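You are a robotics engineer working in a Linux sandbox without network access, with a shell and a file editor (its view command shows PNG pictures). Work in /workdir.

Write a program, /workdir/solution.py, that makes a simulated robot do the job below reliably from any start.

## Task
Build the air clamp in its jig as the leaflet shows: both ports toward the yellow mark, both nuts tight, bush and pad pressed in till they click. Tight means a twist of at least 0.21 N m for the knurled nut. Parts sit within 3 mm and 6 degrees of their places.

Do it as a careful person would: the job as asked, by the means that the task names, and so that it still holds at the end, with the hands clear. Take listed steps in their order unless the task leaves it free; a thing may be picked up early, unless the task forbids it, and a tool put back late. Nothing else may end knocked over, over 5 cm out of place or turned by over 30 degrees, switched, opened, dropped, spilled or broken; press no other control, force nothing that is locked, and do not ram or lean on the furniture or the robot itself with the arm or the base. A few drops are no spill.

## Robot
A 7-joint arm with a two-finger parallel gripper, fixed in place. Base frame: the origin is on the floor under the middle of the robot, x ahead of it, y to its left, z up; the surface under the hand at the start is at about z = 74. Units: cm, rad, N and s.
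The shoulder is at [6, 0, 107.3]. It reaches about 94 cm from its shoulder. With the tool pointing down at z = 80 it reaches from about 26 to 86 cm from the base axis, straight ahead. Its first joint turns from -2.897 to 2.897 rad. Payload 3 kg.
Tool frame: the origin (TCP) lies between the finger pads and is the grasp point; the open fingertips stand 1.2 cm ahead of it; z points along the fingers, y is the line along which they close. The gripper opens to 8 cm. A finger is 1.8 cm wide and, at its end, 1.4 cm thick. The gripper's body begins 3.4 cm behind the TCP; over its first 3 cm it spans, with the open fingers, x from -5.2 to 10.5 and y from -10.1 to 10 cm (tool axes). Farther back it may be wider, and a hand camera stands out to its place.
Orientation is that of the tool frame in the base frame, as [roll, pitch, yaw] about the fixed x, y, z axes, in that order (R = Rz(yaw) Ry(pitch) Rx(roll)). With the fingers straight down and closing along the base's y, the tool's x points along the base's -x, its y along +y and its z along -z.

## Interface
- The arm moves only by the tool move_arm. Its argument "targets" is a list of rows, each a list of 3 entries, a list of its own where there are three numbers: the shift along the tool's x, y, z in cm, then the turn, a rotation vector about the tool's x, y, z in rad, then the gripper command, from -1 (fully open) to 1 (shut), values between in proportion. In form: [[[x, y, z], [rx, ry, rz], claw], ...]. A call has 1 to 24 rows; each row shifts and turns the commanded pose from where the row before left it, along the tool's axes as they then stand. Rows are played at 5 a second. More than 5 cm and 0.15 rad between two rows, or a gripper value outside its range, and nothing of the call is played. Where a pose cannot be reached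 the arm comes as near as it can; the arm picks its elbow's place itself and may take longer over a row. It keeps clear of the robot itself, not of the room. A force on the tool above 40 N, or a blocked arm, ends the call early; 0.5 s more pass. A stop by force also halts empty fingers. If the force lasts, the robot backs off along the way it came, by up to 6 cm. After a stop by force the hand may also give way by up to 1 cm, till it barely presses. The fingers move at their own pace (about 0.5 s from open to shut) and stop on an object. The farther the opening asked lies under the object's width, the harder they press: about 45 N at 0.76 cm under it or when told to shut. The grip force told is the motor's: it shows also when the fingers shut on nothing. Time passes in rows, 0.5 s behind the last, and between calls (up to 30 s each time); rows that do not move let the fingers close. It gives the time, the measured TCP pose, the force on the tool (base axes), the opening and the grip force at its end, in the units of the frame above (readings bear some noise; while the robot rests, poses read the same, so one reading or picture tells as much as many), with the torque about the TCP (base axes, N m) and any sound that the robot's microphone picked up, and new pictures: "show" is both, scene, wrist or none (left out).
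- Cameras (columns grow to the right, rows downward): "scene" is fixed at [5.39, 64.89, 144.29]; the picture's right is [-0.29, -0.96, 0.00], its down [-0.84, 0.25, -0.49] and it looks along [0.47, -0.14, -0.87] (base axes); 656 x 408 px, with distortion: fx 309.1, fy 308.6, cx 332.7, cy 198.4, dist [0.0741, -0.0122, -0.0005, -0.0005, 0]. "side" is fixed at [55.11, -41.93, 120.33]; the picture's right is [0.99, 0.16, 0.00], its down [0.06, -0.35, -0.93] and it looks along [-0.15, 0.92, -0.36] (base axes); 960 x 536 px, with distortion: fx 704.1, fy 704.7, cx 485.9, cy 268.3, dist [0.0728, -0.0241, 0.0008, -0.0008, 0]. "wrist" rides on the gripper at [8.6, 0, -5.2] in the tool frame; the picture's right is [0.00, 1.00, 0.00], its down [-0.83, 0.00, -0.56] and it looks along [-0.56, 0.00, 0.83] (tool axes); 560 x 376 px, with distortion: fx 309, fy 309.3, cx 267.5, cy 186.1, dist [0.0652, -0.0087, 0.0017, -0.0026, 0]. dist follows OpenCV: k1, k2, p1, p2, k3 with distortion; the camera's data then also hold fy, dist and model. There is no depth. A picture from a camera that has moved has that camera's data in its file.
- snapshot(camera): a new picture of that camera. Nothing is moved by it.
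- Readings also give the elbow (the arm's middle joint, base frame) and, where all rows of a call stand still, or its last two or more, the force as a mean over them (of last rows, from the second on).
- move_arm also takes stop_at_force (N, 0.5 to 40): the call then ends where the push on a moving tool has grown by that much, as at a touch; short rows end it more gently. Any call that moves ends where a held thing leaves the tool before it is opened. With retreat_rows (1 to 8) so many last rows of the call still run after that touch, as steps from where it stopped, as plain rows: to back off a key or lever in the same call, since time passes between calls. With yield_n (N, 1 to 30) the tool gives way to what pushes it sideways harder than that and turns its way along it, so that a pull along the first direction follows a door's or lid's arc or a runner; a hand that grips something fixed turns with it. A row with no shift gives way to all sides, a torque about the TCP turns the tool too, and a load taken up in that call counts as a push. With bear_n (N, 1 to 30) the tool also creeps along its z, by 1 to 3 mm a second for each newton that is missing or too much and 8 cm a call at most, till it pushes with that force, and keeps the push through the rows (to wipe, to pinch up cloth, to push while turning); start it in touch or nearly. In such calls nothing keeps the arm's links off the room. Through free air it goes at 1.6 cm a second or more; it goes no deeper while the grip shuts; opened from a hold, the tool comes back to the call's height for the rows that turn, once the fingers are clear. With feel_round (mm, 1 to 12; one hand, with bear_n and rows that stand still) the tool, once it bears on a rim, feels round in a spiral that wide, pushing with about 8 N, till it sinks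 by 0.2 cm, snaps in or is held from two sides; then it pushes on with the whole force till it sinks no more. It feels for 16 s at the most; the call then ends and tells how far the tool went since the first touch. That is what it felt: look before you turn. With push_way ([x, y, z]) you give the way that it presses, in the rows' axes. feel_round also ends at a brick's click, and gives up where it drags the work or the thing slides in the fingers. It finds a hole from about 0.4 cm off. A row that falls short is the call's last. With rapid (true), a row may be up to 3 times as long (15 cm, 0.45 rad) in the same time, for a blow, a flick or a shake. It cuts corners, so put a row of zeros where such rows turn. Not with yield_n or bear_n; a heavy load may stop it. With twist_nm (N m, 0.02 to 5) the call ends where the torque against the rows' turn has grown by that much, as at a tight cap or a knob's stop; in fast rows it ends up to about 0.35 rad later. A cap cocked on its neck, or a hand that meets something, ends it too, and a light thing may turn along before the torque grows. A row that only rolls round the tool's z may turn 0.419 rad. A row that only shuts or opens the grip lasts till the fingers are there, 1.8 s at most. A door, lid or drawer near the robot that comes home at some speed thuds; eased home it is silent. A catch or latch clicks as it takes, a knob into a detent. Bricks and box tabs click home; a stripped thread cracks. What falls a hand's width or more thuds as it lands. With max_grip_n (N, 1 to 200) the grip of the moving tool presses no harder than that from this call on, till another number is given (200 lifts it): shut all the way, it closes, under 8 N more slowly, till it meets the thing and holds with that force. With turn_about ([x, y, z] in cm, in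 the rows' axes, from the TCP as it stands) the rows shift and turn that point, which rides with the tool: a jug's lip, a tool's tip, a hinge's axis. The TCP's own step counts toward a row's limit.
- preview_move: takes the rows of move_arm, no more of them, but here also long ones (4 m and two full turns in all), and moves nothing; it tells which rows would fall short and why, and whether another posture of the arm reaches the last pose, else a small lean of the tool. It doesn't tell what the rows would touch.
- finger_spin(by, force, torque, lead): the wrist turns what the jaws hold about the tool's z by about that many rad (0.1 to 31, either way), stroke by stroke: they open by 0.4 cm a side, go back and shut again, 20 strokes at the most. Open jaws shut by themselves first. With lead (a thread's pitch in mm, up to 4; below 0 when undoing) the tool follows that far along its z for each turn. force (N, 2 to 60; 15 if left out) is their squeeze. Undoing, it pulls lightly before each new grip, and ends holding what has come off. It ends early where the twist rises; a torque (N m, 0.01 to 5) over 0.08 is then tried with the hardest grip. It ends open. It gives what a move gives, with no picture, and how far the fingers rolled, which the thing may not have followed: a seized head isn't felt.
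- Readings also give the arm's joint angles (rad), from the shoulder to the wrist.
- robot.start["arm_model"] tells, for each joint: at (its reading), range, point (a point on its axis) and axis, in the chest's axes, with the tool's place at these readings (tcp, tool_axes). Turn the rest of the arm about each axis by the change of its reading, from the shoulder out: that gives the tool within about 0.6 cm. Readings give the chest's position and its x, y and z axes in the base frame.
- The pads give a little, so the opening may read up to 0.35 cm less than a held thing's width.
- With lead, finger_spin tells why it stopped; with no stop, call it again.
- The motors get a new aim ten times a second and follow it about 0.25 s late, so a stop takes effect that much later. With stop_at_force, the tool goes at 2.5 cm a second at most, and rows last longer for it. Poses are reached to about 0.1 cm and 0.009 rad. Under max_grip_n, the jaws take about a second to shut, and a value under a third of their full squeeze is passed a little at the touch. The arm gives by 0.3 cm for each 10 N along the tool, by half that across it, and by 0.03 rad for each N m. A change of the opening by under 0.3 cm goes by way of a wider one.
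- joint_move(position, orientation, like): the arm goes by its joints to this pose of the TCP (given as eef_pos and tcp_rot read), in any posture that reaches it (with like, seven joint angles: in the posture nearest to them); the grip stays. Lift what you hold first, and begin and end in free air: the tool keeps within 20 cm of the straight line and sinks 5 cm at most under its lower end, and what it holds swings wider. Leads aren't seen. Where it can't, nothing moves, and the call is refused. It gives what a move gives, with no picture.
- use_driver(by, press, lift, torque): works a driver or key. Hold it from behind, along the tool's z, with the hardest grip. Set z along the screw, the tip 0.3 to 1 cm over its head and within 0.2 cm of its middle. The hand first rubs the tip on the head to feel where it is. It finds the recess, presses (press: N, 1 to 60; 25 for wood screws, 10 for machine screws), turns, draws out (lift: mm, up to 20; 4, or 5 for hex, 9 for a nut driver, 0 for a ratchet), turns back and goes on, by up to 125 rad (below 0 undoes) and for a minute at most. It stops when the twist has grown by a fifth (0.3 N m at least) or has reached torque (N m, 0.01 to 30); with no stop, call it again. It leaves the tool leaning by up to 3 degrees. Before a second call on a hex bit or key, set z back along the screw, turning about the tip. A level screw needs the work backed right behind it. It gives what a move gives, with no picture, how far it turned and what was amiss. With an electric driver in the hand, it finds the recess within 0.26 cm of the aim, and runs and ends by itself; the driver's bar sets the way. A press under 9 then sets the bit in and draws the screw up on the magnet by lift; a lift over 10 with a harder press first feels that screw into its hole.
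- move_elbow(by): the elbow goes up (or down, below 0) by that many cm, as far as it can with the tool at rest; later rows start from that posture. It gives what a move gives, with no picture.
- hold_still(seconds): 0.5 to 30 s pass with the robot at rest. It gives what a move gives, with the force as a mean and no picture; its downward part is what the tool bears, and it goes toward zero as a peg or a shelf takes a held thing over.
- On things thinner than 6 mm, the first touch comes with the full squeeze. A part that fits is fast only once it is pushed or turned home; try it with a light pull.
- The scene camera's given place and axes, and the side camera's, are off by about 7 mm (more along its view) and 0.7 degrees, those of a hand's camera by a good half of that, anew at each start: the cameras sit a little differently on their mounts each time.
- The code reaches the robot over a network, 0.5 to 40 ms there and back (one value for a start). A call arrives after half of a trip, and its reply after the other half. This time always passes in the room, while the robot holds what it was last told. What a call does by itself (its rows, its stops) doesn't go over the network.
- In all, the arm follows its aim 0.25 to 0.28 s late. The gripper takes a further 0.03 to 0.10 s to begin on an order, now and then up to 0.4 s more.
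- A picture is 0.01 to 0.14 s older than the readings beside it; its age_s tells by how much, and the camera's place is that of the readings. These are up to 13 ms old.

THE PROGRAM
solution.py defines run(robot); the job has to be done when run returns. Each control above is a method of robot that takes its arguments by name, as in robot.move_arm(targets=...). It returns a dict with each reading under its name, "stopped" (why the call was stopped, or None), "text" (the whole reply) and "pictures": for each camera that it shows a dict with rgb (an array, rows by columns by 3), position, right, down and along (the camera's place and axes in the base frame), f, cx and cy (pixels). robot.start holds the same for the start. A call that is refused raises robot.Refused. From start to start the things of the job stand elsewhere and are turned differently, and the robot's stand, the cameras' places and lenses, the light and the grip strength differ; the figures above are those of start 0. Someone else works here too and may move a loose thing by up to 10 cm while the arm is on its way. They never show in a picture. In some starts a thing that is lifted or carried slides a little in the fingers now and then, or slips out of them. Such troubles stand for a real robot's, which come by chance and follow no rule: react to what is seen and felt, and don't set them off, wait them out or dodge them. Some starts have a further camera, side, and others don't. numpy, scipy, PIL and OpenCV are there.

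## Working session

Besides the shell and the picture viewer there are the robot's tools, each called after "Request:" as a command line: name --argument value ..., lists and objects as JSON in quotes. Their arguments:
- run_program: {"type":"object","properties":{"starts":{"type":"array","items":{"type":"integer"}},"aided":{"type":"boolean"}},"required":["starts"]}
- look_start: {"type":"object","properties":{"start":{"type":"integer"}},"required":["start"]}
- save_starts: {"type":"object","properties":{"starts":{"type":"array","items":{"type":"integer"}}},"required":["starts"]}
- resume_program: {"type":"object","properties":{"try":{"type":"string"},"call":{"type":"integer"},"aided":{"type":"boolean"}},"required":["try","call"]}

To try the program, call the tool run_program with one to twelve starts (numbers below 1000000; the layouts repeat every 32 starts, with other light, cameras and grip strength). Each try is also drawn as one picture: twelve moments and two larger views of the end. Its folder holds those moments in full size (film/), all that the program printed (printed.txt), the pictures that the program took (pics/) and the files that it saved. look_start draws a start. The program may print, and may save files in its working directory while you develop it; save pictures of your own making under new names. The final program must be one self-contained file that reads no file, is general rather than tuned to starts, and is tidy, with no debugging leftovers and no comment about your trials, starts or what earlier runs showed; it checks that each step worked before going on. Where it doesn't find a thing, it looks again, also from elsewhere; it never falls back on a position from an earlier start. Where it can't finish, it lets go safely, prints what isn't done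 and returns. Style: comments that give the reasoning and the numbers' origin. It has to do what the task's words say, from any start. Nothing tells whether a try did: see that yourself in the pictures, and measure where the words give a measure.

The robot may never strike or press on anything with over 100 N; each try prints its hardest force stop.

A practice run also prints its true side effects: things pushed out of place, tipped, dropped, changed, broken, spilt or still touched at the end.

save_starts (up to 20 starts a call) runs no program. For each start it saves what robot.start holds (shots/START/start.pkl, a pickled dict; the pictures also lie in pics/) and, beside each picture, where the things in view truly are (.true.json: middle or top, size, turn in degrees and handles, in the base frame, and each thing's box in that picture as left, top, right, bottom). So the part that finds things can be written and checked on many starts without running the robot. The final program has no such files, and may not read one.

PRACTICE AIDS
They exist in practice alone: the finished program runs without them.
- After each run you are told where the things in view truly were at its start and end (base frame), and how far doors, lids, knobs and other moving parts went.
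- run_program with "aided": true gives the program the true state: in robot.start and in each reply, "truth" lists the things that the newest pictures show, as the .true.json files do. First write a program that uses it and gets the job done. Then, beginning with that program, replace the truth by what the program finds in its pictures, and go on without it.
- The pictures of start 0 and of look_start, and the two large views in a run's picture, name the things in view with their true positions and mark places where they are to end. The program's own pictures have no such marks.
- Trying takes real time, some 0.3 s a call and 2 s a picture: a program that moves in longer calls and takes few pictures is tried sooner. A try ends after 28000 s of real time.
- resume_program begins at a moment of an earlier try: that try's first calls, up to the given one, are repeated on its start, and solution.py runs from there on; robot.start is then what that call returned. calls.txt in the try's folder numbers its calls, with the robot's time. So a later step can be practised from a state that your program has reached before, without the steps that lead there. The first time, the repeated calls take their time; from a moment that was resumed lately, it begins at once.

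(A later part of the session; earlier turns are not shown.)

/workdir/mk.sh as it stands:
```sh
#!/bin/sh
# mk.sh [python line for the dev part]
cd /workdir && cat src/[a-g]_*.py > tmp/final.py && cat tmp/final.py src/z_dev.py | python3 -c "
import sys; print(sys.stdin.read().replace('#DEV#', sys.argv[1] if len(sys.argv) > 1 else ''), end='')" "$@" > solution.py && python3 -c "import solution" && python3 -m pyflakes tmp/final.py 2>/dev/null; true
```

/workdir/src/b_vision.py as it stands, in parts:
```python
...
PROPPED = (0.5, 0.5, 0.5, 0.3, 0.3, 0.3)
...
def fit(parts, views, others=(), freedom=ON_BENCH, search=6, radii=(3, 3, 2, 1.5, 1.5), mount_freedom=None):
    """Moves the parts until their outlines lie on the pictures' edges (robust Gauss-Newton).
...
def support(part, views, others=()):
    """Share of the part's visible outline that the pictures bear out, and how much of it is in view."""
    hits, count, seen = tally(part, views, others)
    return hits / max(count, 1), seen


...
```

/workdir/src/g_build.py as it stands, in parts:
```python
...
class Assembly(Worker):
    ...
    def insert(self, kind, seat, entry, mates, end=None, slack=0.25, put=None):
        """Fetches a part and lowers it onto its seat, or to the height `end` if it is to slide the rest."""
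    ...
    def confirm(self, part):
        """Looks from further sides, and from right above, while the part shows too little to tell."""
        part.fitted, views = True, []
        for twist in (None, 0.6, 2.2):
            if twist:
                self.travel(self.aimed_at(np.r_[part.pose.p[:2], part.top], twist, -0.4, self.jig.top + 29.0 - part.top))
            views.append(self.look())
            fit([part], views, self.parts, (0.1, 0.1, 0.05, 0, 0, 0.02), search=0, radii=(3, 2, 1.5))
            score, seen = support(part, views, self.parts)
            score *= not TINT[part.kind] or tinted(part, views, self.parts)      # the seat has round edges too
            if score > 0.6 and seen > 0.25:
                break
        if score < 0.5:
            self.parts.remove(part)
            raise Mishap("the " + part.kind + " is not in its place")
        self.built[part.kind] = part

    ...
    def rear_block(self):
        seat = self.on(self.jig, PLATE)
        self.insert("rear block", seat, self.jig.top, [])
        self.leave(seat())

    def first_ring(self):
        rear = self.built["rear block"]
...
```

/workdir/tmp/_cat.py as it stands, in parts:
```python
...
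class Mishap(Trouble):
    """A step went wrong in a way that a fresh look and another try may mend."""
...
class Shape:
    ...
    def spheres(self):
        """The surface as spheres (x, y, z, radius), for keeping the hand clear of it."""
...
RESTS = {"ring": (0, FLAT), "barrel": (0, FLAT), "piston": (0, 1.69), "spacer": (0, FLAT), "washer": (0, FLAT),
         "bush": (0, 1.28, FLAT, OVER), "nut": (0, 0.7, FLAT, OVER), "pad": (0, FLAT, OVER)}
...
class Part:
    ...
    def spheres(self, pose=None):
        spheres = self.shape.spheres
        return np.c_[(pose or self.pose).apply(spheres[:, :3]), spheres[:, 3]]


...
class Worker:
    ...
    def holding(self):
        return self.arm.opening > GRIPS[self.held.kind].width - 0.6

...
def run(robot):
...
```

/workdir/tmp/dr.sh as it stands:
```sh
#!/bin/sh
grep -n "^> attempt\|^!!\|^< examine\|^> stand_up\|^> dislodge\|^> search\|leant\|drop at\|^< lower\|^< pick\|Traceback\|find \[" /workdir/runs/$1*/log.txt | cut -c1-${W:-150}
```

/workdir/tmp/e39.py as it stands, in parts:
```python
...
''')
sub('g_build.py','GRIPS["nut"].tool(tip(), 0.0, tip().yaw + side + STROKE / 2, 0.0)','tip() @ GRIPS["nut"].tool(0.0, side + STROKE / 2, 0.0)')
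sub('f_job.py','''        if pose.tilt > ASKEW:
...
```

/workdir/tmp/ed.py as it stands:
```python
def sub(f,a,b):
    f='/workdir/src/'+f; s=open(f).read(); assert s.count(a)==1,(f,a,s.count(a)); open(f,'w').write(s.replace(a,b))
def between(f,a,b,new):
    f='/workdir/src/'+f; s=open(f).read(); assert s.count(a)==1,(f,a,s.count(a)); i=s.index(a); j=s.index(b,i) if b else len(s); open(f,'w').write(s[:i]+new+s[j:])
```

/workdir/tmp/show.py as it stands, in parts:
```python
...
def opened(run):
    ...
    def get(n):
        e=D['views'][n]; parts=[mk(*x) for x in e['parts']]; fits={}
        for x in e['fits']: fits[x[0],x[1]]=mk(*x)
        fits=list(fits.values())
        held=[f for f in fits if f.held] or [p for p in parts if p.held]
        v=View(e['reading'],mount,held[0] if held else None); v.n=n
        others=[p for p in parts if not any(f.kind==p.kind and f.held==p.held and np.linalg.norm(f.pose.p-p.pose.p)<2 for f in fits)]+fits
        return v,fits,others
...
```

Request:
run_program --starts '[34,36,40,44,45,50,56,60]'

```text
start 34: the program ran to its end; ended at 198 s after 80 calls; force stops 0; side effects: none; picture: runs/030_start34/film.png
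truly, at the start (base frame, cm): rear end block middle [40.9, 68.0, 80.6], turned -42.0 degrees; buffer ring middle [51.8, 25.8, 74.4], turned -60.0 degrees; cylinder barrel middle [51.5, 59.4, 78.0], turned -4.0 degrees; piston rod middle [34.6, 36.5, 80.3], turned 99.0 degrees; stroke spacer middle [50.4, 33.1, 75.0], turned 48.0 degrees; buffer ring middle [27.9, 47.1, 74.4], turned -91.0 degrees; front end block middle [66.9, 11.7, 75.3], turned -143.0 degrees; flat washer middle [63.6, 50.6, 76.0], turned -45.0 degrees; flat washer middle [66.7, 47.5, 76.0], turned -45.0 degrees; rod bush middle [37.9, 53.6, 75.1], turned -79.0 degrees; pressure pad middle [73.2, 24.1, 75.0], turned 25.0 degrees; knurled nut middle [75.2, 34.1, 74.9], turned 78.0 degrees; knurled nut middle [63.2, 25.4, 74.9], turned 92.0 degrees
truly, at the end (base frame, cm): rear end block middle [56.4, 41.5, 81.6], turned -45.0 degrees; buffer ring middle [51.8, 25.8, 74.4], turned -60.0 degrees; cylinder barrel middle [51.5, 59.4, 78.0], turned -4.0 degrees; piston rod middle [34.6, 36.5, 80.3], turned 99.0 degrees; stroke spacer middle [50.4, 33.1, 75.0], turned 48.0 degrees; buffer ring middle [27.9, 47.1, 74.4], turned -91.0 degrees; front end block middle [66.9, 11.7, 75.3], turned -143.0 degrees; flat washer middle [63.6, 50.6, 76.0], turned -45.0 degrees; flat washer middle [66.7, 47.5, 76.0], turned -45.0 degrees; rod bush middle [37.9, 53.6, 75.1], turned -79.0 degrees; pressure pad middle [73.2, 24.1, 75.0], turned 25.0 degrees; knurled nut middle [75.2, 34.1, 74.9], turned 78.0 degrees; knurled nut middle [63.2, 25.4, 74.9], turned 92.0 degrees; washer holder middle [65.2, 49.1, 75.2], turned -45.0 degrees; leaflet middle [72.3, 70.4, 87.3], turned -42.0 degrees
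rear: stopped on the way: the held thing left the tool (test).

start 36: the program ran to its end; ended at 171 s after 67 calls; force stops 0; side effects: none; picture: runs/030_start36/film.png
truly, at the start (base frame, cm): rear end block middle [31.3, 54.7, 80.6], turned 64.0 degrees; buffer ring middle [43.6, 65.7, 74.4], turned -85.0 degrees; cylinder barrel middle [41.4, 32.2, 78.0], turned -27.0 degrees; piston rod middle [45.9, 57.4, 80.3], turned -59.0 degrees; stroke spacer middle [51.7, 8.5, 75.0], turned 64.0 degrees; buffer ring middle [52.3, 59.8, 74.4], turned -169.0 degrees; front end block middle [71.6, 31.5, 75.3], turned -80.0 degrees; flat washer middle [59.4, 49.2, 76.0], turned -53.0 degrees; flat washer middle [62.1, 45.7, 76.0], turned -53.0 degrees; rod bush middle [78.9, 37.0, 75.1], turned -53.0 degrees; pressure pad middle [53.0, 20.4, 75.0], turned -44.0 degrees; knurled nut middle [69.8, 19.4, 74.9], turned 7.0 degrees; knurled nut middle [70.1, 45.6, 74.9], turned 131.0 degrees
truly, at the end (base frame, cm): rear end block middle [52.8, 38.0, 81.6], turned -45.0 degrees; buffer ring middle [43.6, 65.7, 74.4], turned -85.0 degrees; cylinder barrel middle [41.4, 32.2, 78.0], turned -27.0 degrees; piston rod middle [45.9, 57.4, 80.3], turned -59.0 degrees; stroke spacer middle [51.7, 8.5, 75.0], turned 64.0 degrees; buffer ring middle [52.3, 59.8, 74.4], turned -169.0 degrees; front end block middle [71.6, 31.5, 75.3], turned -80.0 degrees; flat washer middle [59.4, 49.2, 76.0], turned -53.0 degrees; flat washer middle [62.1, 45.7, 76.0], turned -53.0 degrees; rod bush middle [78.9, 37.0, 75.1], turned -53.0 degrees; pressure pad middle [53.0, 20.4, 75.0], turned -44.0 degrees; knurled nut middle [69.8, 19.4, 74.9], turned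 7.0 degrees; knurled nut middle [70.1, 45.6, 74.9], turned 131.0 degrees; washer holder middle [60.8, 47.5, 75.2], turned -53.0 degrees; leaflet middle [73.9, 61.6, 87.3], turned -45.0 degrees
rear: the rear block is not in its place.

start 40: the program ran to its end; ended at 84 s after 33 calls; force stops 0; side effects: none; picture: runs/030_start40/film.png
truly, at the start (base frame, cm): rear end block middle [44.0, 59.4, 80.6], turned -140.0 degrees; buffer ring middle [28.8, 39.4, 74.4], turned 76.0 degrees; cylinder barrel middle [32.9, 53.1, 78.0], turned -71.0 degrees; piston rod middle [31.3, 68.0, 80.3], turned -87.0 degrees; stroke spacer middle [56.7, 15.6, 75.0], turned -80.0 degrees; buffer ring middle [34.8, 35.6, 74.4], turned -15.0 degrees; front end block middle [64.6, 28.6, 75.3], turned 44.0 degrees; flat washer middle [63.7, 44.3, 76.0], turned -70.0 degrees; flat washer middle [65.2, 40.1, 76.0], turned -70.0 degrees; rod bush middle [23.7, 45.8, 75.1], turned 162.0 degrees; pressure pad middle [36.0, 44.4, 75.0], turned -174.0 degrees; knurled nut middle [53.7, 24.4, 74.9], turned 118.0 degrees; knurled nut middle [40.8, 25.0, 74.9], turned -154.0 degrees; washer holder middle [64.4, 42.2, 75.2], turned -70.0 degrees
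truly, at the end (base frame, cm): rear end block middle [49.3, 41.4, 81.6], turned -45.0 degrees; buffer ring middle [28.8, 39.4, 74.4], turned 76.0 degrees; cylinder barrel middle [32.9, 53.1, 78.0], turned -71.0 degrees; piston rod middle [31.3, 68.0, 80.3], turned -87.0 degrees; stroke spacer middle [56.7, 15.6, 75.0], turned -80.0 degrees; buffer ring middle [34.8, 35.6, 74.4], turned -15.0 degrees; front end block middle [64.6, 28.6, 75.3], turned 44.0 degrees; flat washer middle [63.7, 44.3, 76.0], turned -70.0 degrees; flat washer middle [65.2, 40.1, 76.0], turned -70.0 degrees; rod bush middle [23.7, 45.8, 75.1], turned 162.0 degrees; pressure pad middle [36.0, 44.4, 75.0], turned -174.0 degrees; knurled nut middle [53.7, 24.4, 74.9], turned 118.0 degrees; knurled nut middle [40.8, 25.0, 74.9], turned -154.0 degrees; washer holder middle [64.4, 42.2, 75.2], turned -70.0 degrees; leaflet middle [76.5, 51.6, 87.3], turned -44.0 degrees

start 44: the program ran to its end; ended at 172 s after 68 calls; force stops 0; side effects: none; picture: runs/030_start44/film.png
truly, at the start (base frame, cm): rear end block middle [29.2, 43.0, 80.6], turned 90.0 degrees; buffer ring middle [45.2, 66.1, 74.4], turned -59.0 degrees; cylinder barrel middle [40.9, 47.1, 78.0], turned 150.0 degrees; piston rod middle [49.0, 30.2, 80.3], turned -173.0 degrees; stroke spacer middle [51.2, 51.2, 75.0], turned 84.0 degrees; buffer ring middle [44.4, 53.5, 74.4], turned 8.0 degrees; front end block middle [74.2, 28.8, 75.3], turned -130.0 degrees; flat washer middle [57.9, 55.9, 76.0], turned -5.0 degrees; flat washer middle [62.2, 55.5, 76.0], turned -5.0 degrees; rod bush middle [60.9, 26.7, 75.1], turned 85.0 degrees; pressure pad middle [51.7, 23.9, 75.0], turned 86.0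 degrees; knurled nut middle [46.1, 42.6, 74.9], turned -20.0 degrees; knurled nut middle [66.1, 32.8, 74.9], turned -8.0 degrees
truly, at the end (base frame, cm): rear end block middle [56.3, 41.5, 81.6], turned -45.0 degrees; buffer ring middle [45.2, 66.1, 74.4], turned -59.0 degrees; cylinder barrel middle [40.9, 47.1, 78.0], turned 150.0 degrees; piston rod middle [49.0, 30.2, 80.3], turned -173.0 degrees; stroke spacer middle [51.2, 51.2, 75.0], turned 84.0 degrees; buffer ring middle [44.4, 53.5, 74.4], turned 8.0 degrees; front end block middle [74.2, 28.8, 75.3], turned -130.0 degrees; flat washer middle [57.9, 55.9, 76.0], turned -5.0 degrees; flat washer middle [62.2, 55.5, 76.0], turned -5.0 degrees; rod bush middle [60.9, 26.7, 75.1], turned 85.0 degrees; pressure pad middle [51.7, 23.9, 75.0], turned 86.0 degrees; knurled nut middle [46.1, 42.6, 74.9], turned -20.0 degrees; knurled nut middle [66.1, 32.8, 74.9], turned -8.0 degrees; washer holder middle [60.1, 55.7, 75.2], turned -5.0 degrees; leaflet middle [77.8, 63.0, 87.3], turned -50.0 degrees
rear: the rear block is not in its place.

start 45: the program ran to its end; ended at 128 s after 55 calls; force stops 0; side effects: none; picture: runs/030_start45/film.png
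truly, at the start (base frame, cm): rear end block middle [13.5, 56.1, 80.6], turned -37.0 degrees; buffer ring middle [18.8, 43.0, 74.4], turned 125.0 degrees; cylinder barrel middle [33.2, 60.6, 78.0], turned -134.0 degrees; piston rod middle [39.2, 68.0, 80.3], turned -172.0 degrees; stroke spacer middle [35.9, 39.0, 75.0], turned 149.0 degrees; buffer ring middle [24.7, 40.2, 74.4], turned -177.0 degrees; front end block middle [71.0, 34.0, 75.3], turned -124.0 degrees; flat washer middle [54.8, 53.7, 76.0], turned -26.0 degrees; flat washer middle [58.8, 51.7, 76.0], turned -26.0 degrees; rod bush middle [52.8, 29.6, 75.1], turned -89.0 degrees; pressure pad middle [51.7, 60.3, 75.0], turned 117.0 degrees; knurled nut middle [57.7, 22.0, 74.9], turned 68.0 degrees; knurled nut middle [60.3, 40.5, 74.9], turned -117.0 degrees; washer holder middle [56.8, 52.7, 75.2], turned -26.0 degrees
truly, at the end (base frame, cm): rear end block middle [45.8, 45.0, 81.6], turned -45.0 degrees; buffer ring middle [18.8, 43.0, 74.4], turned 125.0 degrees; cylinder barrel middle [33.2, 60.6, 78.0], turned -134.0 degrees; piston rod middle [39.2, 68.0, 80.3], turned -172.0 degrees; stroke spacer middle [35.9, 39.0, 75.0], turned 149.0 degrees; buffer ring middle [24.7, 40.2, 74.4], turned -177.0 degrees; front end block middle [71.0, 34.0, 75.3], turned -124.0 degrees; flat washer middle [54.8, 53.7, 76.0], turned -26.0 degrees; flat washer middle [58.8, 51.7, 76.0], turned -26.0 degrees; rod bush middle [52.8, 29.6, 75.1], turned -89.0 degrees; pressure pad middle [51.7, 60.3, 75.0], turned 117.0 degrees; knurled nut middle [57.7, 22.0, 74.9], turned 68.0 degrees; knurled nut middle [60.3, 40.5, 74.9], turned -117.0 degrees; washer holder middle [56.8, 52.7, 75.2], turned -26.0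 degrees; leaflet middle [68.7, 65.0, 87.3], turned -48.0 degrees
rear: stopped on the way: the held thing left the tool (test).

start 50: the program ran to its end; ended at 130 s after 51 calls; force stops 0; side effects: none; picture: runs/030_start50/film.png
truly, at the start (base frame, cm): rear end block middle [39.7, 54.6, 80.6], turned -101.0 degrees; buffer ring middle [40.1, 16.7, 74.4], turned 138.0 degrees; cylinder barrel middle [54.6, 12.2, 78.0], turned 35.0 degrees; piston rod middle [36.5, 41.3, 80.3], turned 172.0 degrees; stroke spacer middle [34.5, 31.3, 75.0], turned -25.0 degrees; buffer ring middle [74.0, 8.6, 74.4], turned -72.0 degrees; front end block middle [70.0, 19.9, 75.3], turned 69.0 degrees; flat washer middle [60.8, 42.2, 76.0], turned -37.0 degrees; flat washer middle [64.3, 39.6, 76.0], turned -37.0 degrees; rod bush middle [41.3, 28.7, 75.1], turned 119.0 degrees; pressure pad middle [44.7, 19.2, 75.0], turned -112.0 degrees; knurled nut middle [57.9, 47.9, 74.9], turned -126.0 degrees; knurled nut middle [82.5, 14.7, 74.9], turned 138.0 degrees
truly, at the end (base frame, cm): rear end block middle [52.8, 30.9, 81.6], turned -45.0 degrees; buffer ring middle [40.1, 16.7, 74.4], turned 138.0 degrees; cylinder barrel middle [54.6, 12.2, 78.0], turned 35.0 degrees; piston rod middle [36.5, 41.3, 80.3], turned 172.0 degrees; stroke spacer middle [34.5, 31.3, 75.0], turned -25.0 degrees; buffer ring middle [74.0, 8.6, 74.4], turned -72.0 degrees; front end block middle [70.0, 19.9, 75.3], turned 69.0 degrees; flat washer middle [60.8, 42.2, 76.0], turned -37.0 degrees; flat washer middle [64.3, 39.6, 76.0], turned -37.0 degrees; rod bush middle [41.3, 28.7, 75.1], turned 119.0 degrees; pressure pad middle [44.7, 19.2, 75.0],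 turned -112.0 degrees; knurled nut middle [57.9, 47.9, 74.9], turned -126.0 degrees; knurled nut middle [82.5, 14.7, 74.9], turned 138.0 degrees; washer holder middle [62.6, 40.9, 75.2], turned -37.0 degrees; leaflet middle [78.1, 51.6, 87.3], turned -44.0 degrees
rear: the rear block slipped out.

start 56: the program ran to its end; ended at 184 s after 71 calls; force stops 0; side effects: none; picture: runs/030_start56/film.png
truly, at the start (base frame, cm): rear end block middle [29.1, 60.7, 80.6], turned 33.0 degrees; buffer ring middle [44.5, 65.0, 74.4], turned -25.0 degrees; cylinder barrel middle [13.3, 50.3, 78.0], turned 80.0 degrees; piston rod middle [28.4, 44.0, 80.3], turned -40.0 degrees; stroke spacer middle [64.9, 51.0, 75.0], turned -154.0 degrees; buffer ring middle [39.8, 35.6, 74.4], turned -28.0 degrees; front end block middle [65.4, 30.7, 75.3], turned 79.0 degrees; flat washer middle [48.2, 57.3, 76.0], turned -53.0 degrees; flat washer middle [50.9, 53.8, 76.0], turned -53.0 degrees; rod bush middle [42.5, 27.2, 75.1], turned -12.0 degrees; pressure pad middle [49.0, 31.2, 75.0], turned 113.0 degrees; knurled nut middle [57.4, 56.1, 74.9], turned -66.0 degrees; knurled nut middle [49.8, 23.1, 74.9], turned -102.0 degrees
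truly, at the end (base frame, cm): rear end block middle [45.7, 45.0, 81.6], turned -45.0 degrees; buffer ring middle [44.5, 65.0, 74.4], turned -25.0 degrees; cylinder barrel middle [13.3, 50.3, 78.0], turned 80.0 degrees; piston rod middle [28.4, 44.0, 80.3], turned -40.0 degrees; stroke spacer middle [64.9, 51.0, 75.0], turned -154.0 degrees; buffer ring middle [39.8, 35.6, 74.4], turned -28.0 degrees; front end block middle [65.4, 30.7, 75.3], turned 79.0 degrees; flat washer middle [48.2, 57.3, 76.0], turned -53.0 degrees; flat washer middle [50.9, 53.8, 76.0], turned -53.0 degrees; rod bush middle [42.5, 27.2, 75.1], turned -12.0 degrees; pressure pad middle [49.0, 31.2, 75.0], turned 113.0 degrees; knurled nut middle [57.4, 56.1, 74.9], turned -66.0 degrees; knurled nut middle [49.8, 23.1, 74.9], turned -102.0 degrees; washer holder middle [49.6, 55.5, 75.2], turned -53.0 degrees; leaflet middle [67.1, 70.3, 87.3], turned -45.0 degrees
rear: stopped on the way: the held thing left the tool (test).

start 60: the program ran to its end; ended at 101 s after 41 calls; force stops 0; side effects: none; picture: runs/030_start60/film.png
truly, at the start (base frame, cm): rear end block middle [40.8, 71.1, 80.6], turned 71.0 degrees; buffer ring middle [45.3, 24.4, 74.4], turned 26.0 degrees; cylinder barrel middle [24.7, 48.1, 78.0], turned 138.0 degrees; piston rod middle [53.0, 67.2, 80.3], turned 97.0 degrees; stroke spacer middle [36.6, 48.1, 75.0], turned 91.0 degrees; buffer ring middle [25.6, 59.7, 74.4], turned -20.0 degrees; front end block middle [69.0, 30.6, 75.3], turned -150.0 degrees; flat washer middle [57.4, 60.3, 76.0], turned -48.0 degrees; flat washer middle [60.4, 57.0, 76.0], turned -48.0 degrees; rod bush middle [57.3, 35.8, 75.1], turned -63.0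 degrees; pressure pad middle [41.3, 29.8, 75.0], turned 72.0 degrees; knurled nut middle [43.5, 39.3, 74.9], turned 154.0 degrees; knurled nut middle [33.0, 38.1, 74.9], turned 166.0 degrees
truly, at the end (base frame, cm): rear end block middle [48.9, 48.2, 81.8], turned -45.0 degrees; buffer ring middle [45.3, 24.4, 74.4], turned 26.0 degrees; cylinder barrel middle [24.7, 48.1, 78.0], turned 138.0 degrees; piston rod middle [53.0, 67.2, 80.3], turned 97.0 degrees; stroke spacer middle [36.6, 48.1, 75.0], turned 91.0 degrees; buffer ring middle [25.6, 59.7, 74.4], turned -20.0 degrees; front end block middle [69.0, 30.6, 75.3], turned -150.0 degrees; flat washer middle [57.4, 60.3, 76.0], turned -48.0 degrees; flat washer middle [60.4, 57.0, 76.0], turned -48.0 degrees; rod bush middle [57.3, 35.8, 75.1], turned -63.0 degrees; pressure pad middle [41.3, 29.8, 75.0], turned 72.0 degrees; knurled nut middle [43.5, 39.3, 74.9], turned 154.0 degrees; knurled nut middle [33.0, 38.1, 74.9], turned 166.0 degrees; washer holder middle [58.9, 58.7, 75.2], turned -48.0 degrees; leaflet middle [74.9, 66.3, 87.3], turned -47.0 degrees
```

```bash
cd /workdir; W=140 tmp/dr.sh 030 | grep -v "find \[\]\|< pick\|< lower\|> search\|> attempt" | sed 's/.*030_//'; awk '/drop at/,0' runs/030_start60/log.txt | cut -c1-170; grep -h -A3 "^> confirm rear" runs/02[26]*/log.txt | grep "fit" | sed 's/.*sup//' | tr '\n' ' '
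```

```text
start34/log.txt:18:      find ['barrel', 'spacer'] -> [('spacer', '(1.73 -10.91 74.00 | yaw 44.5 tilt 0.0 0.0)'), ('barrel
start34/log.txt:37:   drop at rear block (-2.17 0.97 84.55 | yaw 0.5 tilt -0.1 0.1) op 0.01
start34/log.txt:39:!! line_up stopped on the way: the held thing left the tool (test)
start34/log.txt:48:      find ['rear block'] -> []
start34/log.txt:49:      find ['rear block'] -> []
start34/log.txt:60:< examine ('rear block', '(-5.85 2.70 75.62 | yaw 1.5 tilt -8.0 6.3)', 'tilt 0.18 az 1.69') v21
start34/log.txt:62:> stand_up rear block 
start36/log.txt:37:   drop at rear block (0.10 0.10 78.95 | yaw 0.2 tilt -0.3 -0.2) op 0.00
start36/log.txt:39:!! line_up stopped on the way: the held thing left the tool (test)
start36/log.txt:53:!! confirm the rear block is not in its place
start36/log.txt:63:      find ['rear block'] -> []
start36/log.txt:64:      find ['rear block'] -> []
start36/log.txt:75:< examine ('rear block', '(-0.52 0.02 75.32 | yaw 0.2 tilt 3.6 0.2)', 'tilt 0.06 az -0.74') v24
start40/log.txt:40:   drop at rear block (0.21 -0.03 78.69 | yaw 0.1 tilt -0.2 -0.0) op 0.02
start40/log.txt:42:!! line_up stopped on the way: the held thing left the tool (test)
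start44/log.txt:37:   drop at rear block (0.18 -0.09 78.61 | yaw -0.1 tilt 0.0 0.3) op 0.00
start44/log.txt:39:!! line_up stopped on the way: the held thing left the tool (test)
start44/log.txt:53:!! confirm the rear block is not in its place
start44/log.txt:63:      find ['rear block'] -> []
start44/log.txt:64:      find ['rear block'] -> []
start44/log.txt:77:< examine ('rear block', '(-0.71 -0.06 75.37 | yaw 0.5 tilt 3.8 -0.0)', 'tilt 0.07 az -0.80') v24
start45/log.txt:38:   drop at rear block (-18.74 -6.12 84.50 | yaw 4.4 tilt -0.1 0.2) op 0.00
start45/log.txt:40:!! line_up stopped on the way: the held thing left the tool (test)
start45/log.txt:49:      find ['rear block'] -> [('rear block', '(-23.80 -9.16 73.98 | yaw 5.9 tilt 0.0 0.0)')]
start50/log.txt:32:   drop at rear block (-25.43 7.13 76.94 | yaw -56.0 tilt 0.1 0.2) op 0.03
start50/log.txt:35:!! pick the rear block slipped out
start50/log.txt:44:      find ['rear block'] -> [('rear block', '(-25.77 7.01 73.99 | yaw -57.1 tilt 0.0 0.0)')]
start56/log.txt:35:   drop at rear block (-3.12 0.20 78.74 | yaw 9.9 tilt 0.0 0.1) op 0.00
start56/log.txt:37:!! line_up stopped on the way: the held thing left the tool (test)
start56/log.txt:46:      find ['rear block'] -> []
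start56/log.txt:47:      find ['rear block'] -> []
start56/log.txt:58:< examine ('rear block', '(-7.01 0.34 75.58 | yaw 22.5 tilt -14.9 0.1)', 'tilt 0.26 az 2.35') v21
start56/log.txt:60:> stand_up rear block 
start60/log.txt:42:   drop at rear block (-0.04 -0.00 76.20 | yaw -0.3 tilt -0.1 -0.1) op 0.03
start60/log.txt:45:!! line_up the rear block slipped out
   drop at rear block (-0.04 -0.00 76.20 | yaw -0.3 tilt -0.1 -0.1) op 0.03
   #27 t80 move_arm 12 {'stop_at_force': 6.0, 'show': 'wrist'} -> -4.45 -0.05 87.84  F[ 0.  1. -1.]  op 0.03  
   #28 t81 move_arm 3 {'show': 'wrist'} -> -4.45 -0.05 87.84  F[-0.  1.  0.]  op 0.03  aim[0. 0. 0.]
!! line_up the rear block slipped out
> let_go 0.30 
   #29 t82 move_arm 2  -> -4.45 -0.05 87.83  F[-0. -1. -0.]  op 1.41  aim[0.   0.   0.01]
   #30 t86 move_arm 17 {'stop_at_force': 10.0, 'show': 'wrist'} -> -4.37 0.02 92.75  F[-0.  0.  0.]  op 1.41  aim[-0.08 -0.08  0.09]
> confirm rear block 
      fit v19/1 rear block (-0.00 0.09 75.00 | yaw -0.7 tilt 0.0 0.0) d[0.06 0.07 0.01] sup 0.38/0.93 
   #31 t88 move_arm 3  -> -4.50 0.14 96.41  F[ 0. -0.  0.]  op 1.41  aim[ 0.06 -0.2   0.03]
   #32 t90 move_arm 9  -> -1.89 2.04 96.42  F[-1.  1.  0.]  op 1.41  aim[ 0.08 -0.07  0.02]
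   #33 t91 move_arm 4 {'show': 'wrist'} -> -1.87 2.04 96.43  F[-1. -0. -1.]  op 1.41  aim[ 0.06 -0.07  0.01]
      fit v20/2 rear block (0.02 0.21 75.00 | yaw -0.0 tilt 0.0 0.0) d[0.1  0.07 0.  ] sup 0.52/0.92 
   #34 t92 move_arm 2  -> -1.87 2.04 96.43  F[-0. -0. -0.]  op 1.41  aim[ 0.02 -0.02  0.01]
   #35 t96 move_arm 16  -> -1.71 -1.68 96.46  F[ 1. -0.  0.]  op 1.41  aim[-0.09  0.03 -0.02]
   #36 t97 move_arm 4 {'show': 'wrist'} -> -1.71 -1.68 96.45  F[-1. -0. -0.]  op 1.41  aim[-0.09  0.03 -0.01]
      fit v21/3 rear block (0.01 0.18 75.02 | yaw 0.2 tilt 0.0 0.0) d[-0.03 -0.01  0.01] sup 0.59/1.00 
> withdraw 
> empty_hand 
   #37 t98 move_arm 3  -> -1.71 -1.68 96.45  F[ 0. -1. -1.]  op 1.41  aim[-0.03  0.01 -0.  ]
   #38 t100 move_arm 3  -> -1.71 -1.68 96.45  F[-0.  0. -0.]  op 2.19  aim[-0.03  0.01 -0.  ]
   #39 t101 move_arm 4  -> -1.77 -1.79 104.02  F[-0.  0.  0.]  op 2.19  aim[ 0.03  0.12 -0.03]
cpu 11 calls 39 views 22
 0.79/0.93   0.81/0.93   0.79/0.93   0.81/0.93   0.79/0.93   0.78/0.93   0.78/0.93   0.77/0.93   0.80/0.93   0.80/0.93   0.78/0.93   0.83/0.92  
```

```bash
cd /workdir/tmp; cat > t42.py <<'E'
from show import *
import re,collections
res=collections.defaultdict(list)
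for d in sorted(glob.glob('/workdir/runs/022*')+glob.glob('/workdir/runs/026*')+glob.glob('/workdir/runs/030*')):
    L=open(d+'/log.txt').read(); run=d.split('/')[-1]; D,get=opened(run)
    for kind,body in re.findall(r'> confirm ([a-z ]+?) \n((?:(?![>!c]).*\n)*)',L):
        fs=re.findall(r'fit v(\d+)/(\d)',body); n,k=map(int,fs[-1])
        vs=[get(i)[0] for i in range(n-k+1,n+1)]; _,fits,others=get(n); part=fits[0]
        s0=support(part,vs,others)[0]; before=part.pose
        fit([part],vs,others,PROPPED,search=6); fit([part],vs,others,PROPPED,search=3)
        s1=support(part,vs,others)[0]; mv=np.abs(part.spheres()-part.spheres(before)).max()
        res[kind].append((round(s0,2),round(s1-s0,2),round(mv,2),k,run[1:3]+run[-2:]))
for k,v in res.items():
    print(k,len(v)); print('   low',[tuple(map(str,x)) for x in sorted(v)[:4]]); print('   gain',[tuple(map(str,x)) for x in sorted(v,key=lambda x:-x[1])[:4]])
E
python3 t42.py | tr -d "'"
```

```text
rear block 22
   low [(0.48, 0.39, 0.67, 3, 3044), (0.49, 0.4, 0.62, 3, 3036), (0.52, 0.06, 0.43, 3, 3060), (0.77, 0.02, 0.12, 1, 3050)]
   gain [(0.49, 0.4, 0.62, 3, 3036), (0.48, 0.39, 0.67, 3, 3044), (0.52, 0.06, 0.43, 3, 3060), (0.78, 0.05, 0.1, 1, 2665)]
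ring 23
   low [(0.44, 0.08, 0.52, 3, 2665), (0.69, 0.04, 0.2, 2, 2235), (0.77, 0.02, 0.09, 2, 2251), (0.77, 0.04, 0.1, 2, 2668)]
   gain [(0.8, 0.14, 0.27, 1, 2669), (0.44, 0.08, 0.52, 3, 2665), (0.87, 0.06, 0.26, 1, 2666), (0.86, 0.05, 0.1, 1, 2670)]
barrel 11
   low [(0.75, 0.09, 0.21, 1, 2669), (0.83, 0.03, 0.07, 1, 2671), (0.83, 0.05, 0.04, 1, 2247), (0.84, 0.01, 0.07, 1, 2668)]
   gain [(0.75, 0.09, 0.21, 1, 2669), (0.83, 0.05, 0.04, 1, 2247), (0.83, 0.03, 0.07, 1, 2671), (0.87, 0.02, 0.03, 1, 2670)]
piston 11
   low [(0.65, 0.02, 0.06, 1, 2669), (0.66, 0.05, 0.11, 1, 2235), (0.71, 0.02, 0.14, 1, 2670), (0.73, 0.05, 0.18, 1, 2664)]
   gain [(0.66, 0.05, 0.11, 1, 2235), (0.73, 0.05, 0.18, 1, 2664), (0.74, 0.03, 0.21, 1, 2671), (0.83, 0.03, 0.64, 1, 2672)]
spacer 11
   low [(0.64, -0.14, 0.54, 2, 2235), (0.65, -0.15, 0.61, 2, 2670), (0.73, -0.17, 0.66, 2, 2251), (0.78, -0.16, 0.61, 2, 2668)]
   gain [(0.8, 0.11, 0.18, 2, 2253), (0.64, -0.14, 0.54, 2, 2235), (0.65, -0.15, 0.61, 2, 2670), (0.78, -0.16, 0.61, 2, 2668)]
front block 11
   low [(0.9, 0.0, 0.02, 1, 2669), (0.9, 0.0, 0.02, 1, 2670), (0.97, 0.0, 0.02, 1, 2251), (0.97, 0.01, 0.03, 1, 2253)]
   gain [(0.97, 0.01, 0.03, 1, 2253), (1.0, 0.0, 0.02, 1, 2235), (0.99, 0.0, 0.02, 1, 2247), (0.97, 0.0, 0.02, 1, 2251)]
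bush 11
   low [(0.89, 0.07, 0.15, 1, 2669), (0.94, -0.01, 0.07, 1, 2253), (0.94, 0.03, 0.08, 1, 2670), (0.97, -0.03, 0.06, 1, 2251)]
   gain [(0.89, 0.07, 0.15, 1, 2669), (0.97, 0.03, 0.07, 1, 2668), (0.94, 0.03, 0.08, 1, 2670), (0.97, 0.0, 0.07, 1, 2247)]
washer 22
   low [(0.71, 0.12, 0.18, 1, 2235), (0.77, 0.02, 0.04, 1, 2251), (0.81, 0.07, 0.22, 1, 2669), (0.82, -0.03, 0.18, 1, 2670)]
   gain [(0.71, 0.12, 0.18, 1, 2235), (0.81, 0.07, 0.22, 1, 2669), (0.83, 0.06, 0.19, 1, 2247), (0.84, 0.03, 0.02, 1, 2253)]
nut 22
   low [(0.83, 0.06, 0.21, 1, 2671), (0.84, 0.08, 0.12, 1, 2253), (0.85, 0.02, 0.18, 1, 2235), (0.86, -0.01, 0.13, 1, 2666)]
   gain [(0.86, 0.09, 0.11, 1, 2672), (0.84, 0.08, 0.12, 1, 2253), (0.9, 0.08, 0.15, 1, 2670), (0.83, 0.06, 0.21, 1, 2671)]
pad 11
   low [(0.84, 0.09, 0.16, 1, 2664), (0.84, 0.1, 0.22, 1, 2669), (0.85, 0.03, 0.22, 1, 2670), (0.87, -0.03, 0.15, 1, 2235)]
   gain [(0.84, 0.1, 0.22, 1, 2669), (0.84, 0.09, 0.16, 1, 2664), (0.85, 0.03, 0.22, 1, 2670), (0.93, 0.0, 0.17, 1, 2247)]
```

```bash
cd /workdir/tmp; cat > e40.py <<'E'
from ed import *
sub('g_build.py','''        """Looks from further sides, and from right above, while the part shows too little to tell."""
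        part.fitted, views = True, []
''','''        """Looks from further sides, and from right above, while the part shows too little to tell."""
        part.fitted, views = True, []
        needed = 0.5 if part.kind in RESTS else 0.66             # a block that sits askew still fits in part
''')
sub('g_build.py','if score > 0.6 and seen > 0.25:','if score > needed + 0.1 and seen > 0.25:')
sub('g_build.py','        if score < 0.5:\n','        if score < needed:\n')
sub('g_build.py','''        self.insert("rear block", seat, self.jig.top, [])
''','''        self.insert("rear block", seat, self.jig.top, [])
        if not self.holding():                       # it may rest on a fence's edge: it is seated anew, by feel
            raise Mishap("the rear block slipped out")
''')
E
python3 e40.py; cd ..; ./mk.sh "SLIPS={'*':0.45, 'rear block':0, 'front block':0.6}"
```

```text
(no output)
```

Request:
run_program --starts '[67,73,74,75,76,77]'

```text
start 67: the program ran to its end; ended at 1130 s after 537 calls; force stops 0; side effects: none; picture: runs/031_start67/film.png
truly, at the start (base frame, cm): rear end block middle [35.8, 67.1, 80.6], turned 110.0 degrees; buffer ring middle [21.2, 49.7, 74.4], turned 77.0 degrees; cylinder barrel middle [50.9, 59.0, 78.0], turned -6.0 degrees; piston rod middle [22.8, 63.0, 80.3], turned 112.0 degrees; stroke spacer middle [55.0, 26.5, 75.0], turned -91.0 degrees; buffer ring middle [34.2, 40.2, 74.4], turned 66.0 degrees; front end block middle [59.7, 9.8, 75.3], turned 49.0 degrees; flat washer middle [62.8, 47.8, 76.0], turned -64.0 degrees; flat washer middle [64.8, 43.9, 76.0], turned -64.0 degrees; rod bush middle [21.3, 40.3, 75.1], turned 148.0 degrees; pressure pad middle [35.5, 47.9, 75.0], turned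 -172.0 degrees; knurled nut middle [42.1, 19.7, 74.9], turned -173.0 degrees; knurled nut middle [44.7, 29.7, 74.9], turned 61.0 degrees
truly, at the end (base frame, cm): rear end block middle [49.3, 41.5, 81.6], turned -46.0 degrees; buffer ring middle [49.9, 42.1, 82.4], turned 73.0 degrees; cylinder barrel middle [49.9, 42.1, 81.0], turned -20.0 degrees; piston rod middle [49.9, 42.0, 84.7], turned 65.0 degrees; stroke spacer middle [49.9, 42.1, 81.0], turned -77.0 degrees; buffer ring middle [49.9, 42.1, 78.0], turned 90.0 degrees; front end block middle [49.3, 41.5, 85.7], turned -46.0 degrees; flat washer middle [46.8, 45.2, 87.2], turned -69.0 degrees; flat washer middle [52.9, 38.9, 87.2], turned -46.0 degrees; rod bush middle [49.9, 42.1, 86.8], turned 122.0 degrees; pressure pad middle [49.9, 42.0, 91.0], turned 163.0 degrees; knurled nut middle [46.8, 45.2, 88.3], turned -97.0 degrees; knurled nut middle [52.9, 38.9, 88.3], turned 154.0 degrees; washer holder middle [63.9, 45.7, 75.2], turned -63.0 degrees; leaflet middle [73.5, 62.3, 87.3], turned -49.0 degrees
truly, parts that move: top tool cabinet drawer slides from 0 (shut) to 375 (open) mm: 0 at the start, 0 to 0 on the way, 0 at the end
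front block: the front block slipped out.
second nut: the nut is not where it was.

start 73: the program ran to its end; ended at 1505 s after 717 calls; force stops 0; side effects: none; picture: runs/031_start73/film.png
truly, at the start (base frame, cm): rear end block middle [34.9, 79.7, 80.6], turned -73.0 degrees; buffer ring middle [25.1, 66.1, 74.4], turned -54.0 degrees; cylinder barrel middle [69.6, 44.5, 78.0], turned -62.0 degrees; piston rod middle [31.9, 42.3, 80.3], turned -146.0 degrees; stroke spacer middle [56.0, 26.6, 75.0], turned -127.0 degrees; buffer ring middle [39.2, 63.0, 74.4], turned 72.0 degrees; front end block middle [71.2, 28.0, 75.3], turned 109.0 degrees; flat washer middle [63.1, 55.2, 76.0], turned -58.0 degrees; flat washer middle [65.4, 51.5, 76.0], turned -58.0 degrees; rod bush middle [58.8, 39.5, 75.1], turned -106.0 degrees; pressure pad middle [35.2, 36.0, 75.0], turned -170.0 degrees; knurled nut middle [59.4, 61.4, 74.9], turned 68.0 degrees; knurled nut middle [49.6, 57.4, 74.9], turned 4.0 degrees
truly, at the end (base frame, cm): rear end block middle [49.3, 48.5, 81.6], turned -45.0 degrees; buffer ring middle [49.8, 49.1, 78.0], turned -61.0 degrees; cylinder barrel middle [49.9, 49.1, 81.0], turned -49.0 degrees; piston rod middle [49.8, 49.1, 84.7], turned -159.0 degrees; stroke spacer middle [49.9, 49.1, 81.0], turned -115.0 degrees; buffer ring middle [49.8, 49.1, 82.4], turned -101.0 degrees; front end block middle [49.2, 48.5, 85.7], turned -46.0 degrees; flat washer middle [52.9, 46.0, 87.2], turned -106.0 degrees; flat washer middle [46.7, 52.3, 87.2], turned -38.0 degrees; rod bush middle [49.8, 49.1, 86.8], turned -132.0 degrees; pressure pad middle [49.8, 49.1, 91.0], turned -175.0 degrees; knurled nut middle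 [53.0, 46.0, 88.3], turned -145.0 degrees; knurled nut middle [46.8, 52.3, 88.3], turned 99.0 degrees; washer holder middle [64.2, 53.4, 75.2], turned -58.0 degrees; leaflet middle [73.0, 69.0, 87.3], turned -47.0 degrees
spacer: stopped on the way: the held thing left the tool (test).
second ring: the ring is not in its place.
second washer: the washer is not in its place.
first nut: stopped on the way: the held thing left the tool (test).

start 74: the program ran to its end; ended at 1029 s after 503 calls; force stops 0; side effects: none; picture: runs/031_start74/film.png
truly, at the start (base frame, cm): rear end block middle [33.5, 61.4, 80.6], turned -149.0 degrees; buffer ring middle [31.8, 28.5, 74.4], turned -58.0 degrees; cylinder barrel middle [35.9, 36.5, 78.0], turned -4.0 degrees; piston rod middle [26.7, 50.0, 80.3], turned -49.0 degrees; stroke spacer middle [22.9, 45.7, 75.0], turned -105.0 degrees; buffer ring middle [20.3, 64.6, 74.4], turned -138.0 degrees; front end block middle [66.6, 37.1, 75.3], turned -123.0 degrees; flat washer middle [49.9, 59.5, 76.0], turned -39.0 degrees; flat washer middle [53.3, 56.7, 76.0], turned -39.0 degrees; rod bush middle [31.9, 46.1, 75.1], turned -38.0 degrees; pressure pad middle [39.0, 29.6, 75.0], turned -161.0 degrees; knurled nut middle [57.4, 21.5, 74.9], turned -4.0 degrees; knurled nut middle [66.8, 25.8, 74.9], turned -169.0 degrees; washer holder middle [51.6, 58.1, 75.2], turned -39.0 degrees
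truly, at the end (base frame, cm): rear end block middle [45.7, 45.0, 81.6], turned -45.0 degrees; buffer ring middle [46.3, 45.6, 82.4], turned -86.0 degrees; cylinder barrel middle [46.3, 45.6, 81.0], turned -5.0 degrees; piston rod middle [46.3, 45.5, 84.7], turned -74.0 degrees; stroke spacer middle [46.3, 45.6, 81.0], turned -132.0 degrees; buffer ring middle [46.3, 45.5, 78.0], turned -152.0 degrees; front end block middle [45.7, 44.9, 85.7], turned -45.0 degrees; flat washer middle [43.2, 48.6, 87.2], turned -47.0 degrees; flat washer middle [49.4, 42.4, 87.2], turned -34.0 degrees; rod bush middle [46.3, 45.5, 86.8], turned -84.0 degrees; pressure pad middle [46.3, 45.5, 91.0], turned -155.0 degrees; knurled nut middle [49.4, 42.5, 88.3], turned 97.0 degrees; knurled nut middle [43.2, 48.7, 88.3], turned -75.0 degrees; washer holder middle [51.6, 58.1, 75.2], turned -39.0 degrees; leaflet middle [62.9, 71.1, 87.3], turned -41.0 degrees
bush: the bush slipped out.

start 75: the program ran to its end; ended at 493 s after 169 calls; force stops 0; side effects: none; picture: runs/031_start75/film.png
truly, at the start (base frame, cm): rear end block middle [27.4, 76.3, 80.6], turned 136.0 degrees; buffer ring middle [2.8, 59.8, 74.4], turned 61.0 degrees; cylinder barrel middle [4.4, 79.4, 78.0], turned 128.0 degrees; piston rod middle [12.1, 42.6, 80.3], turned 42.0 degrees; stroke spacer middle [10.6, 54.7, 75.0], turned -133.0 degrees; buffer ring middle [43.9, 51.8, 74.4], turned 40.0 degrees; front end block middle [62.5, 47.7, 75.3], turned 130.0 degrees; flat washer middle [36.9, 61.5, 76.0], turned -31.0 degrees; flat washer middle [40.7, 59.2, 76.0], turned -31.0 degrees; rod bush middle [16.9, 70.0, 75.1], turned -132.0 degrees; pressure pad middle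 [21.1, 48.7, 75.0], turned -30.0 degrees; knurled nut middle [26.0, 33.4, 74.9], turned 108.0 degrees; knurled nut middle [22.6, 41.4, 74.9], turned -58.0 degrees
truly, at the end (base frame, cm): rear end block middle [28.0, 55.7, 81.6], turned -45.0 degrees; buffer ring middle [28.5, 56.8, 78.4], turned -35.0 degrees; cylinder barrel middle [4.4, 79.4, 78.0], turned 128.0 degrees; piston rod middle [12.1, 42.6, 80.3], turned 42.0 degrees; stroke spacer middle [10.6, 54.7, 75.0], turned -133.0 degrees; buffer ring middle [43.9, 51.8, 74.4], turned 40.0 degrees; front end block middle [62.5, 47.7, 75.3], turned 130.0 degrees; flat washer middle [36.9, 61.5, 76.0], turned -31.0 degrees; flat washer middle [40.7, 59.2, 76.0], turned -31.0 degrees; rod bush middle [16.9, 70.0, 75.1], turned -132.0 degrees; pressure pad middle [21.1, 48.7, 75.0], turned -30.0 degrees; knurled nut middle [26.0, 33.4, 74.9], turned 108.0 degrees; knurled nut middle [22.6, 41.4, 74.9], turned -58.0 degrees
first ring: the ring is not in its place.
Stopped: not found: ring. Not done: first ring, barrel, piston, spacer, second ring, front block, bush, first washer, second washer, first nut, second nut, tightening, pad.

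start 76: the program ran to its end; ended at 1542 s after 703 calls; force stops 0; side effects: clamp pad on the floor; picture: runs/031_start76/film.png
truly, at the start (base frame, cm): rear end block middle [29.2, 43.0, 80.6], turned 90.0 degrees; buffer ring middle [45.2, 66.1, 74.4], turned -59.0 degrees; cylinder barrel middle [40.9, 47.0, 78.0], turned 150.0 degrees; piston rod middle [49.0, 30.2, 80.3], turned -173.0 degrees; stroke spacer middle [51.2, 51.2, 75.0], turned 84.0 degrees; buffer ring middle [44.4, 53.5, 74.4], turned 8.0 degrees; front end block middle [74.2, 28.8, 75.3], turned -130.0 degrees; flat washer middle [57.9, 55.9, 76.0], turned -5.0 degrees; flat washer middle [62.3, 55.5, 76.0], turned -5.0 degrees; rod bush middle [60.9, 26.7, 75.1], turned 85.0 degrees; pressure pad middle [51.7, 23.9, 75.0], turned 86.0 degrees; knurled nut middle [46.1, 42.5, 74.9], turned -20.0 degrees; knurled nut middle [66.1, 32.7, 74.9], turned -8.0 degrees; washer holder middle [60.1, 55.7, 75.2], turned -5.0 degrees
truly, at the end (base frame, cm): rear end block middle [56.3, 41.5, 81.6], turned -45.0 degrees; buffer ring middle [57.0, 42.1, 78.0], turned -74.0 degrees; cylinder barrel middle [56.9, 42.1, 81.0], turned 141.0 degrees; piston rod middle [56.9, 42.1, 84.7], turned -172.0 degrees; stroke spacer middle [56.9, 42.1, 81.0], turned 19.0 degrees; buffer ring middle [56.9, 42.1, 82.4], turned -7.0 degrees; front end block middle [56.3, 41.5, 85.7], turned -45.0 degrees; flat washer middle [60.0, 39.0, 87.2], turned -30.0 degrees; flat washer middle [53.8, 45.1, 87.2], turned 83.0 degrees; rod bush middle [56.9, 42.1, 86.8], turned 78.0 degrees; pressure pad middle [0.0, 94.4, 1.0], turned -109.0 degrees; knurled nut middle [60.0, 39.0, 88.3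], turned -104.0 degrees; knurled nut middle [53.8, 45.2, 88.3], turned 58.0 degrees
second ring: stopped on the way: the held thing left the tool (test).
first nut: stopped on the way: the held thing left the tool (test).
second nut: stopped on the way: the held thing left the tool (test).
pad: the pad is not in its place.
Stopped: not found: pad. Not done: pad.

start 77: the program ran to its end; ended at 673 s after 273 calls; force stops 0; side effects: none; picture: runs/031_start77/film.png
truly, at the start (base frame, cm): rear end block middle [13.5, 56.1, 80.6], turned -37.0 degrees; buffer ring middle [18.8, 43.0, 74.4], turned 125.0 degrees; cylinder barrel middle [33.2, 60.6, 78.0], turned -134.0 degrees; piston rod middle [39.2, 68.0, 80.3], turned -172.0 degrees; stroke spacer middle [35.9, 39.0, 75.0], turned 149.0 degrees; buffer ring middle [24.7, 40.2, 74.4], turned -177.0 degrees; front end block middle [71.0, 34.0, 75.3], turned -124.0 degrees; flat washer middle [54.8, 53.7, 76.0], turned -26.0 degrees; flat washer middle [58.8, 51.7, 76.0], turned -26.0 degrees; rod bush middle [52.8, 29.6, 75.1], turned -89.0 degrees; pressure pad middle [51.7, 60.3, 75.0], turned 117.0 degrees; knurled nut middle [57.7, 22.0, 74.9], turned 68.0 degrees; knurled nut middle [60.3, 40.5, 74.9], turned -117.0 degrees
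truly, at the end (base frame, cm): rear end block middle [45.7, 45.0, 81.6], turned -45.0 degrees; buffer ring middle [46.4, 45.5, 78.0], turned -120.0 degrees; cylinder barrel middle [46.4, 45.5, 81.0], turned -147.0 degrees; piston rod middle [46.4, 45.5, 84.7], turned 177.0 degrees; stroke spacer middle [46.3, 45.5, 81.0], turned -158.0 degrees; buffer ring middle [46.3, 45.5, 82.4], turned 157.0 degrees; front end block middle [45.8, 44.9, 85.7], turned -46.0 degrees; flat washer middle [43.2, 48.7, 87.2], turned -125.0 degrees; flat washer middle [43.1, 45.8, 87.2], turned 125.0 degrees; rod bush middle [46.4, 45.5, 86.8], turned -76.0 degrees; pressure pad middle [51.7, 60.3, 75.0], turned 117.0 degrees; knurled nut middle [57.7, 22.0, 74.9], turned 68.0 degrees; knurled nut middle [60.3, 40.5, 74.9], turned -117.0 degrees; washer holder middle [56.8, 52.7, 75.2], turned -26.0 degrees; leaflet middle [68.7, 65.0, 87.3], turned -48.0 degrees
spacer: stopped on the way: the held thing left the tool (test).
first washer: the washer is not in its place.
Stopped: there is no room for the hand at the washer. Not done: second washer, first nut, second nut, tightening, pad.
```

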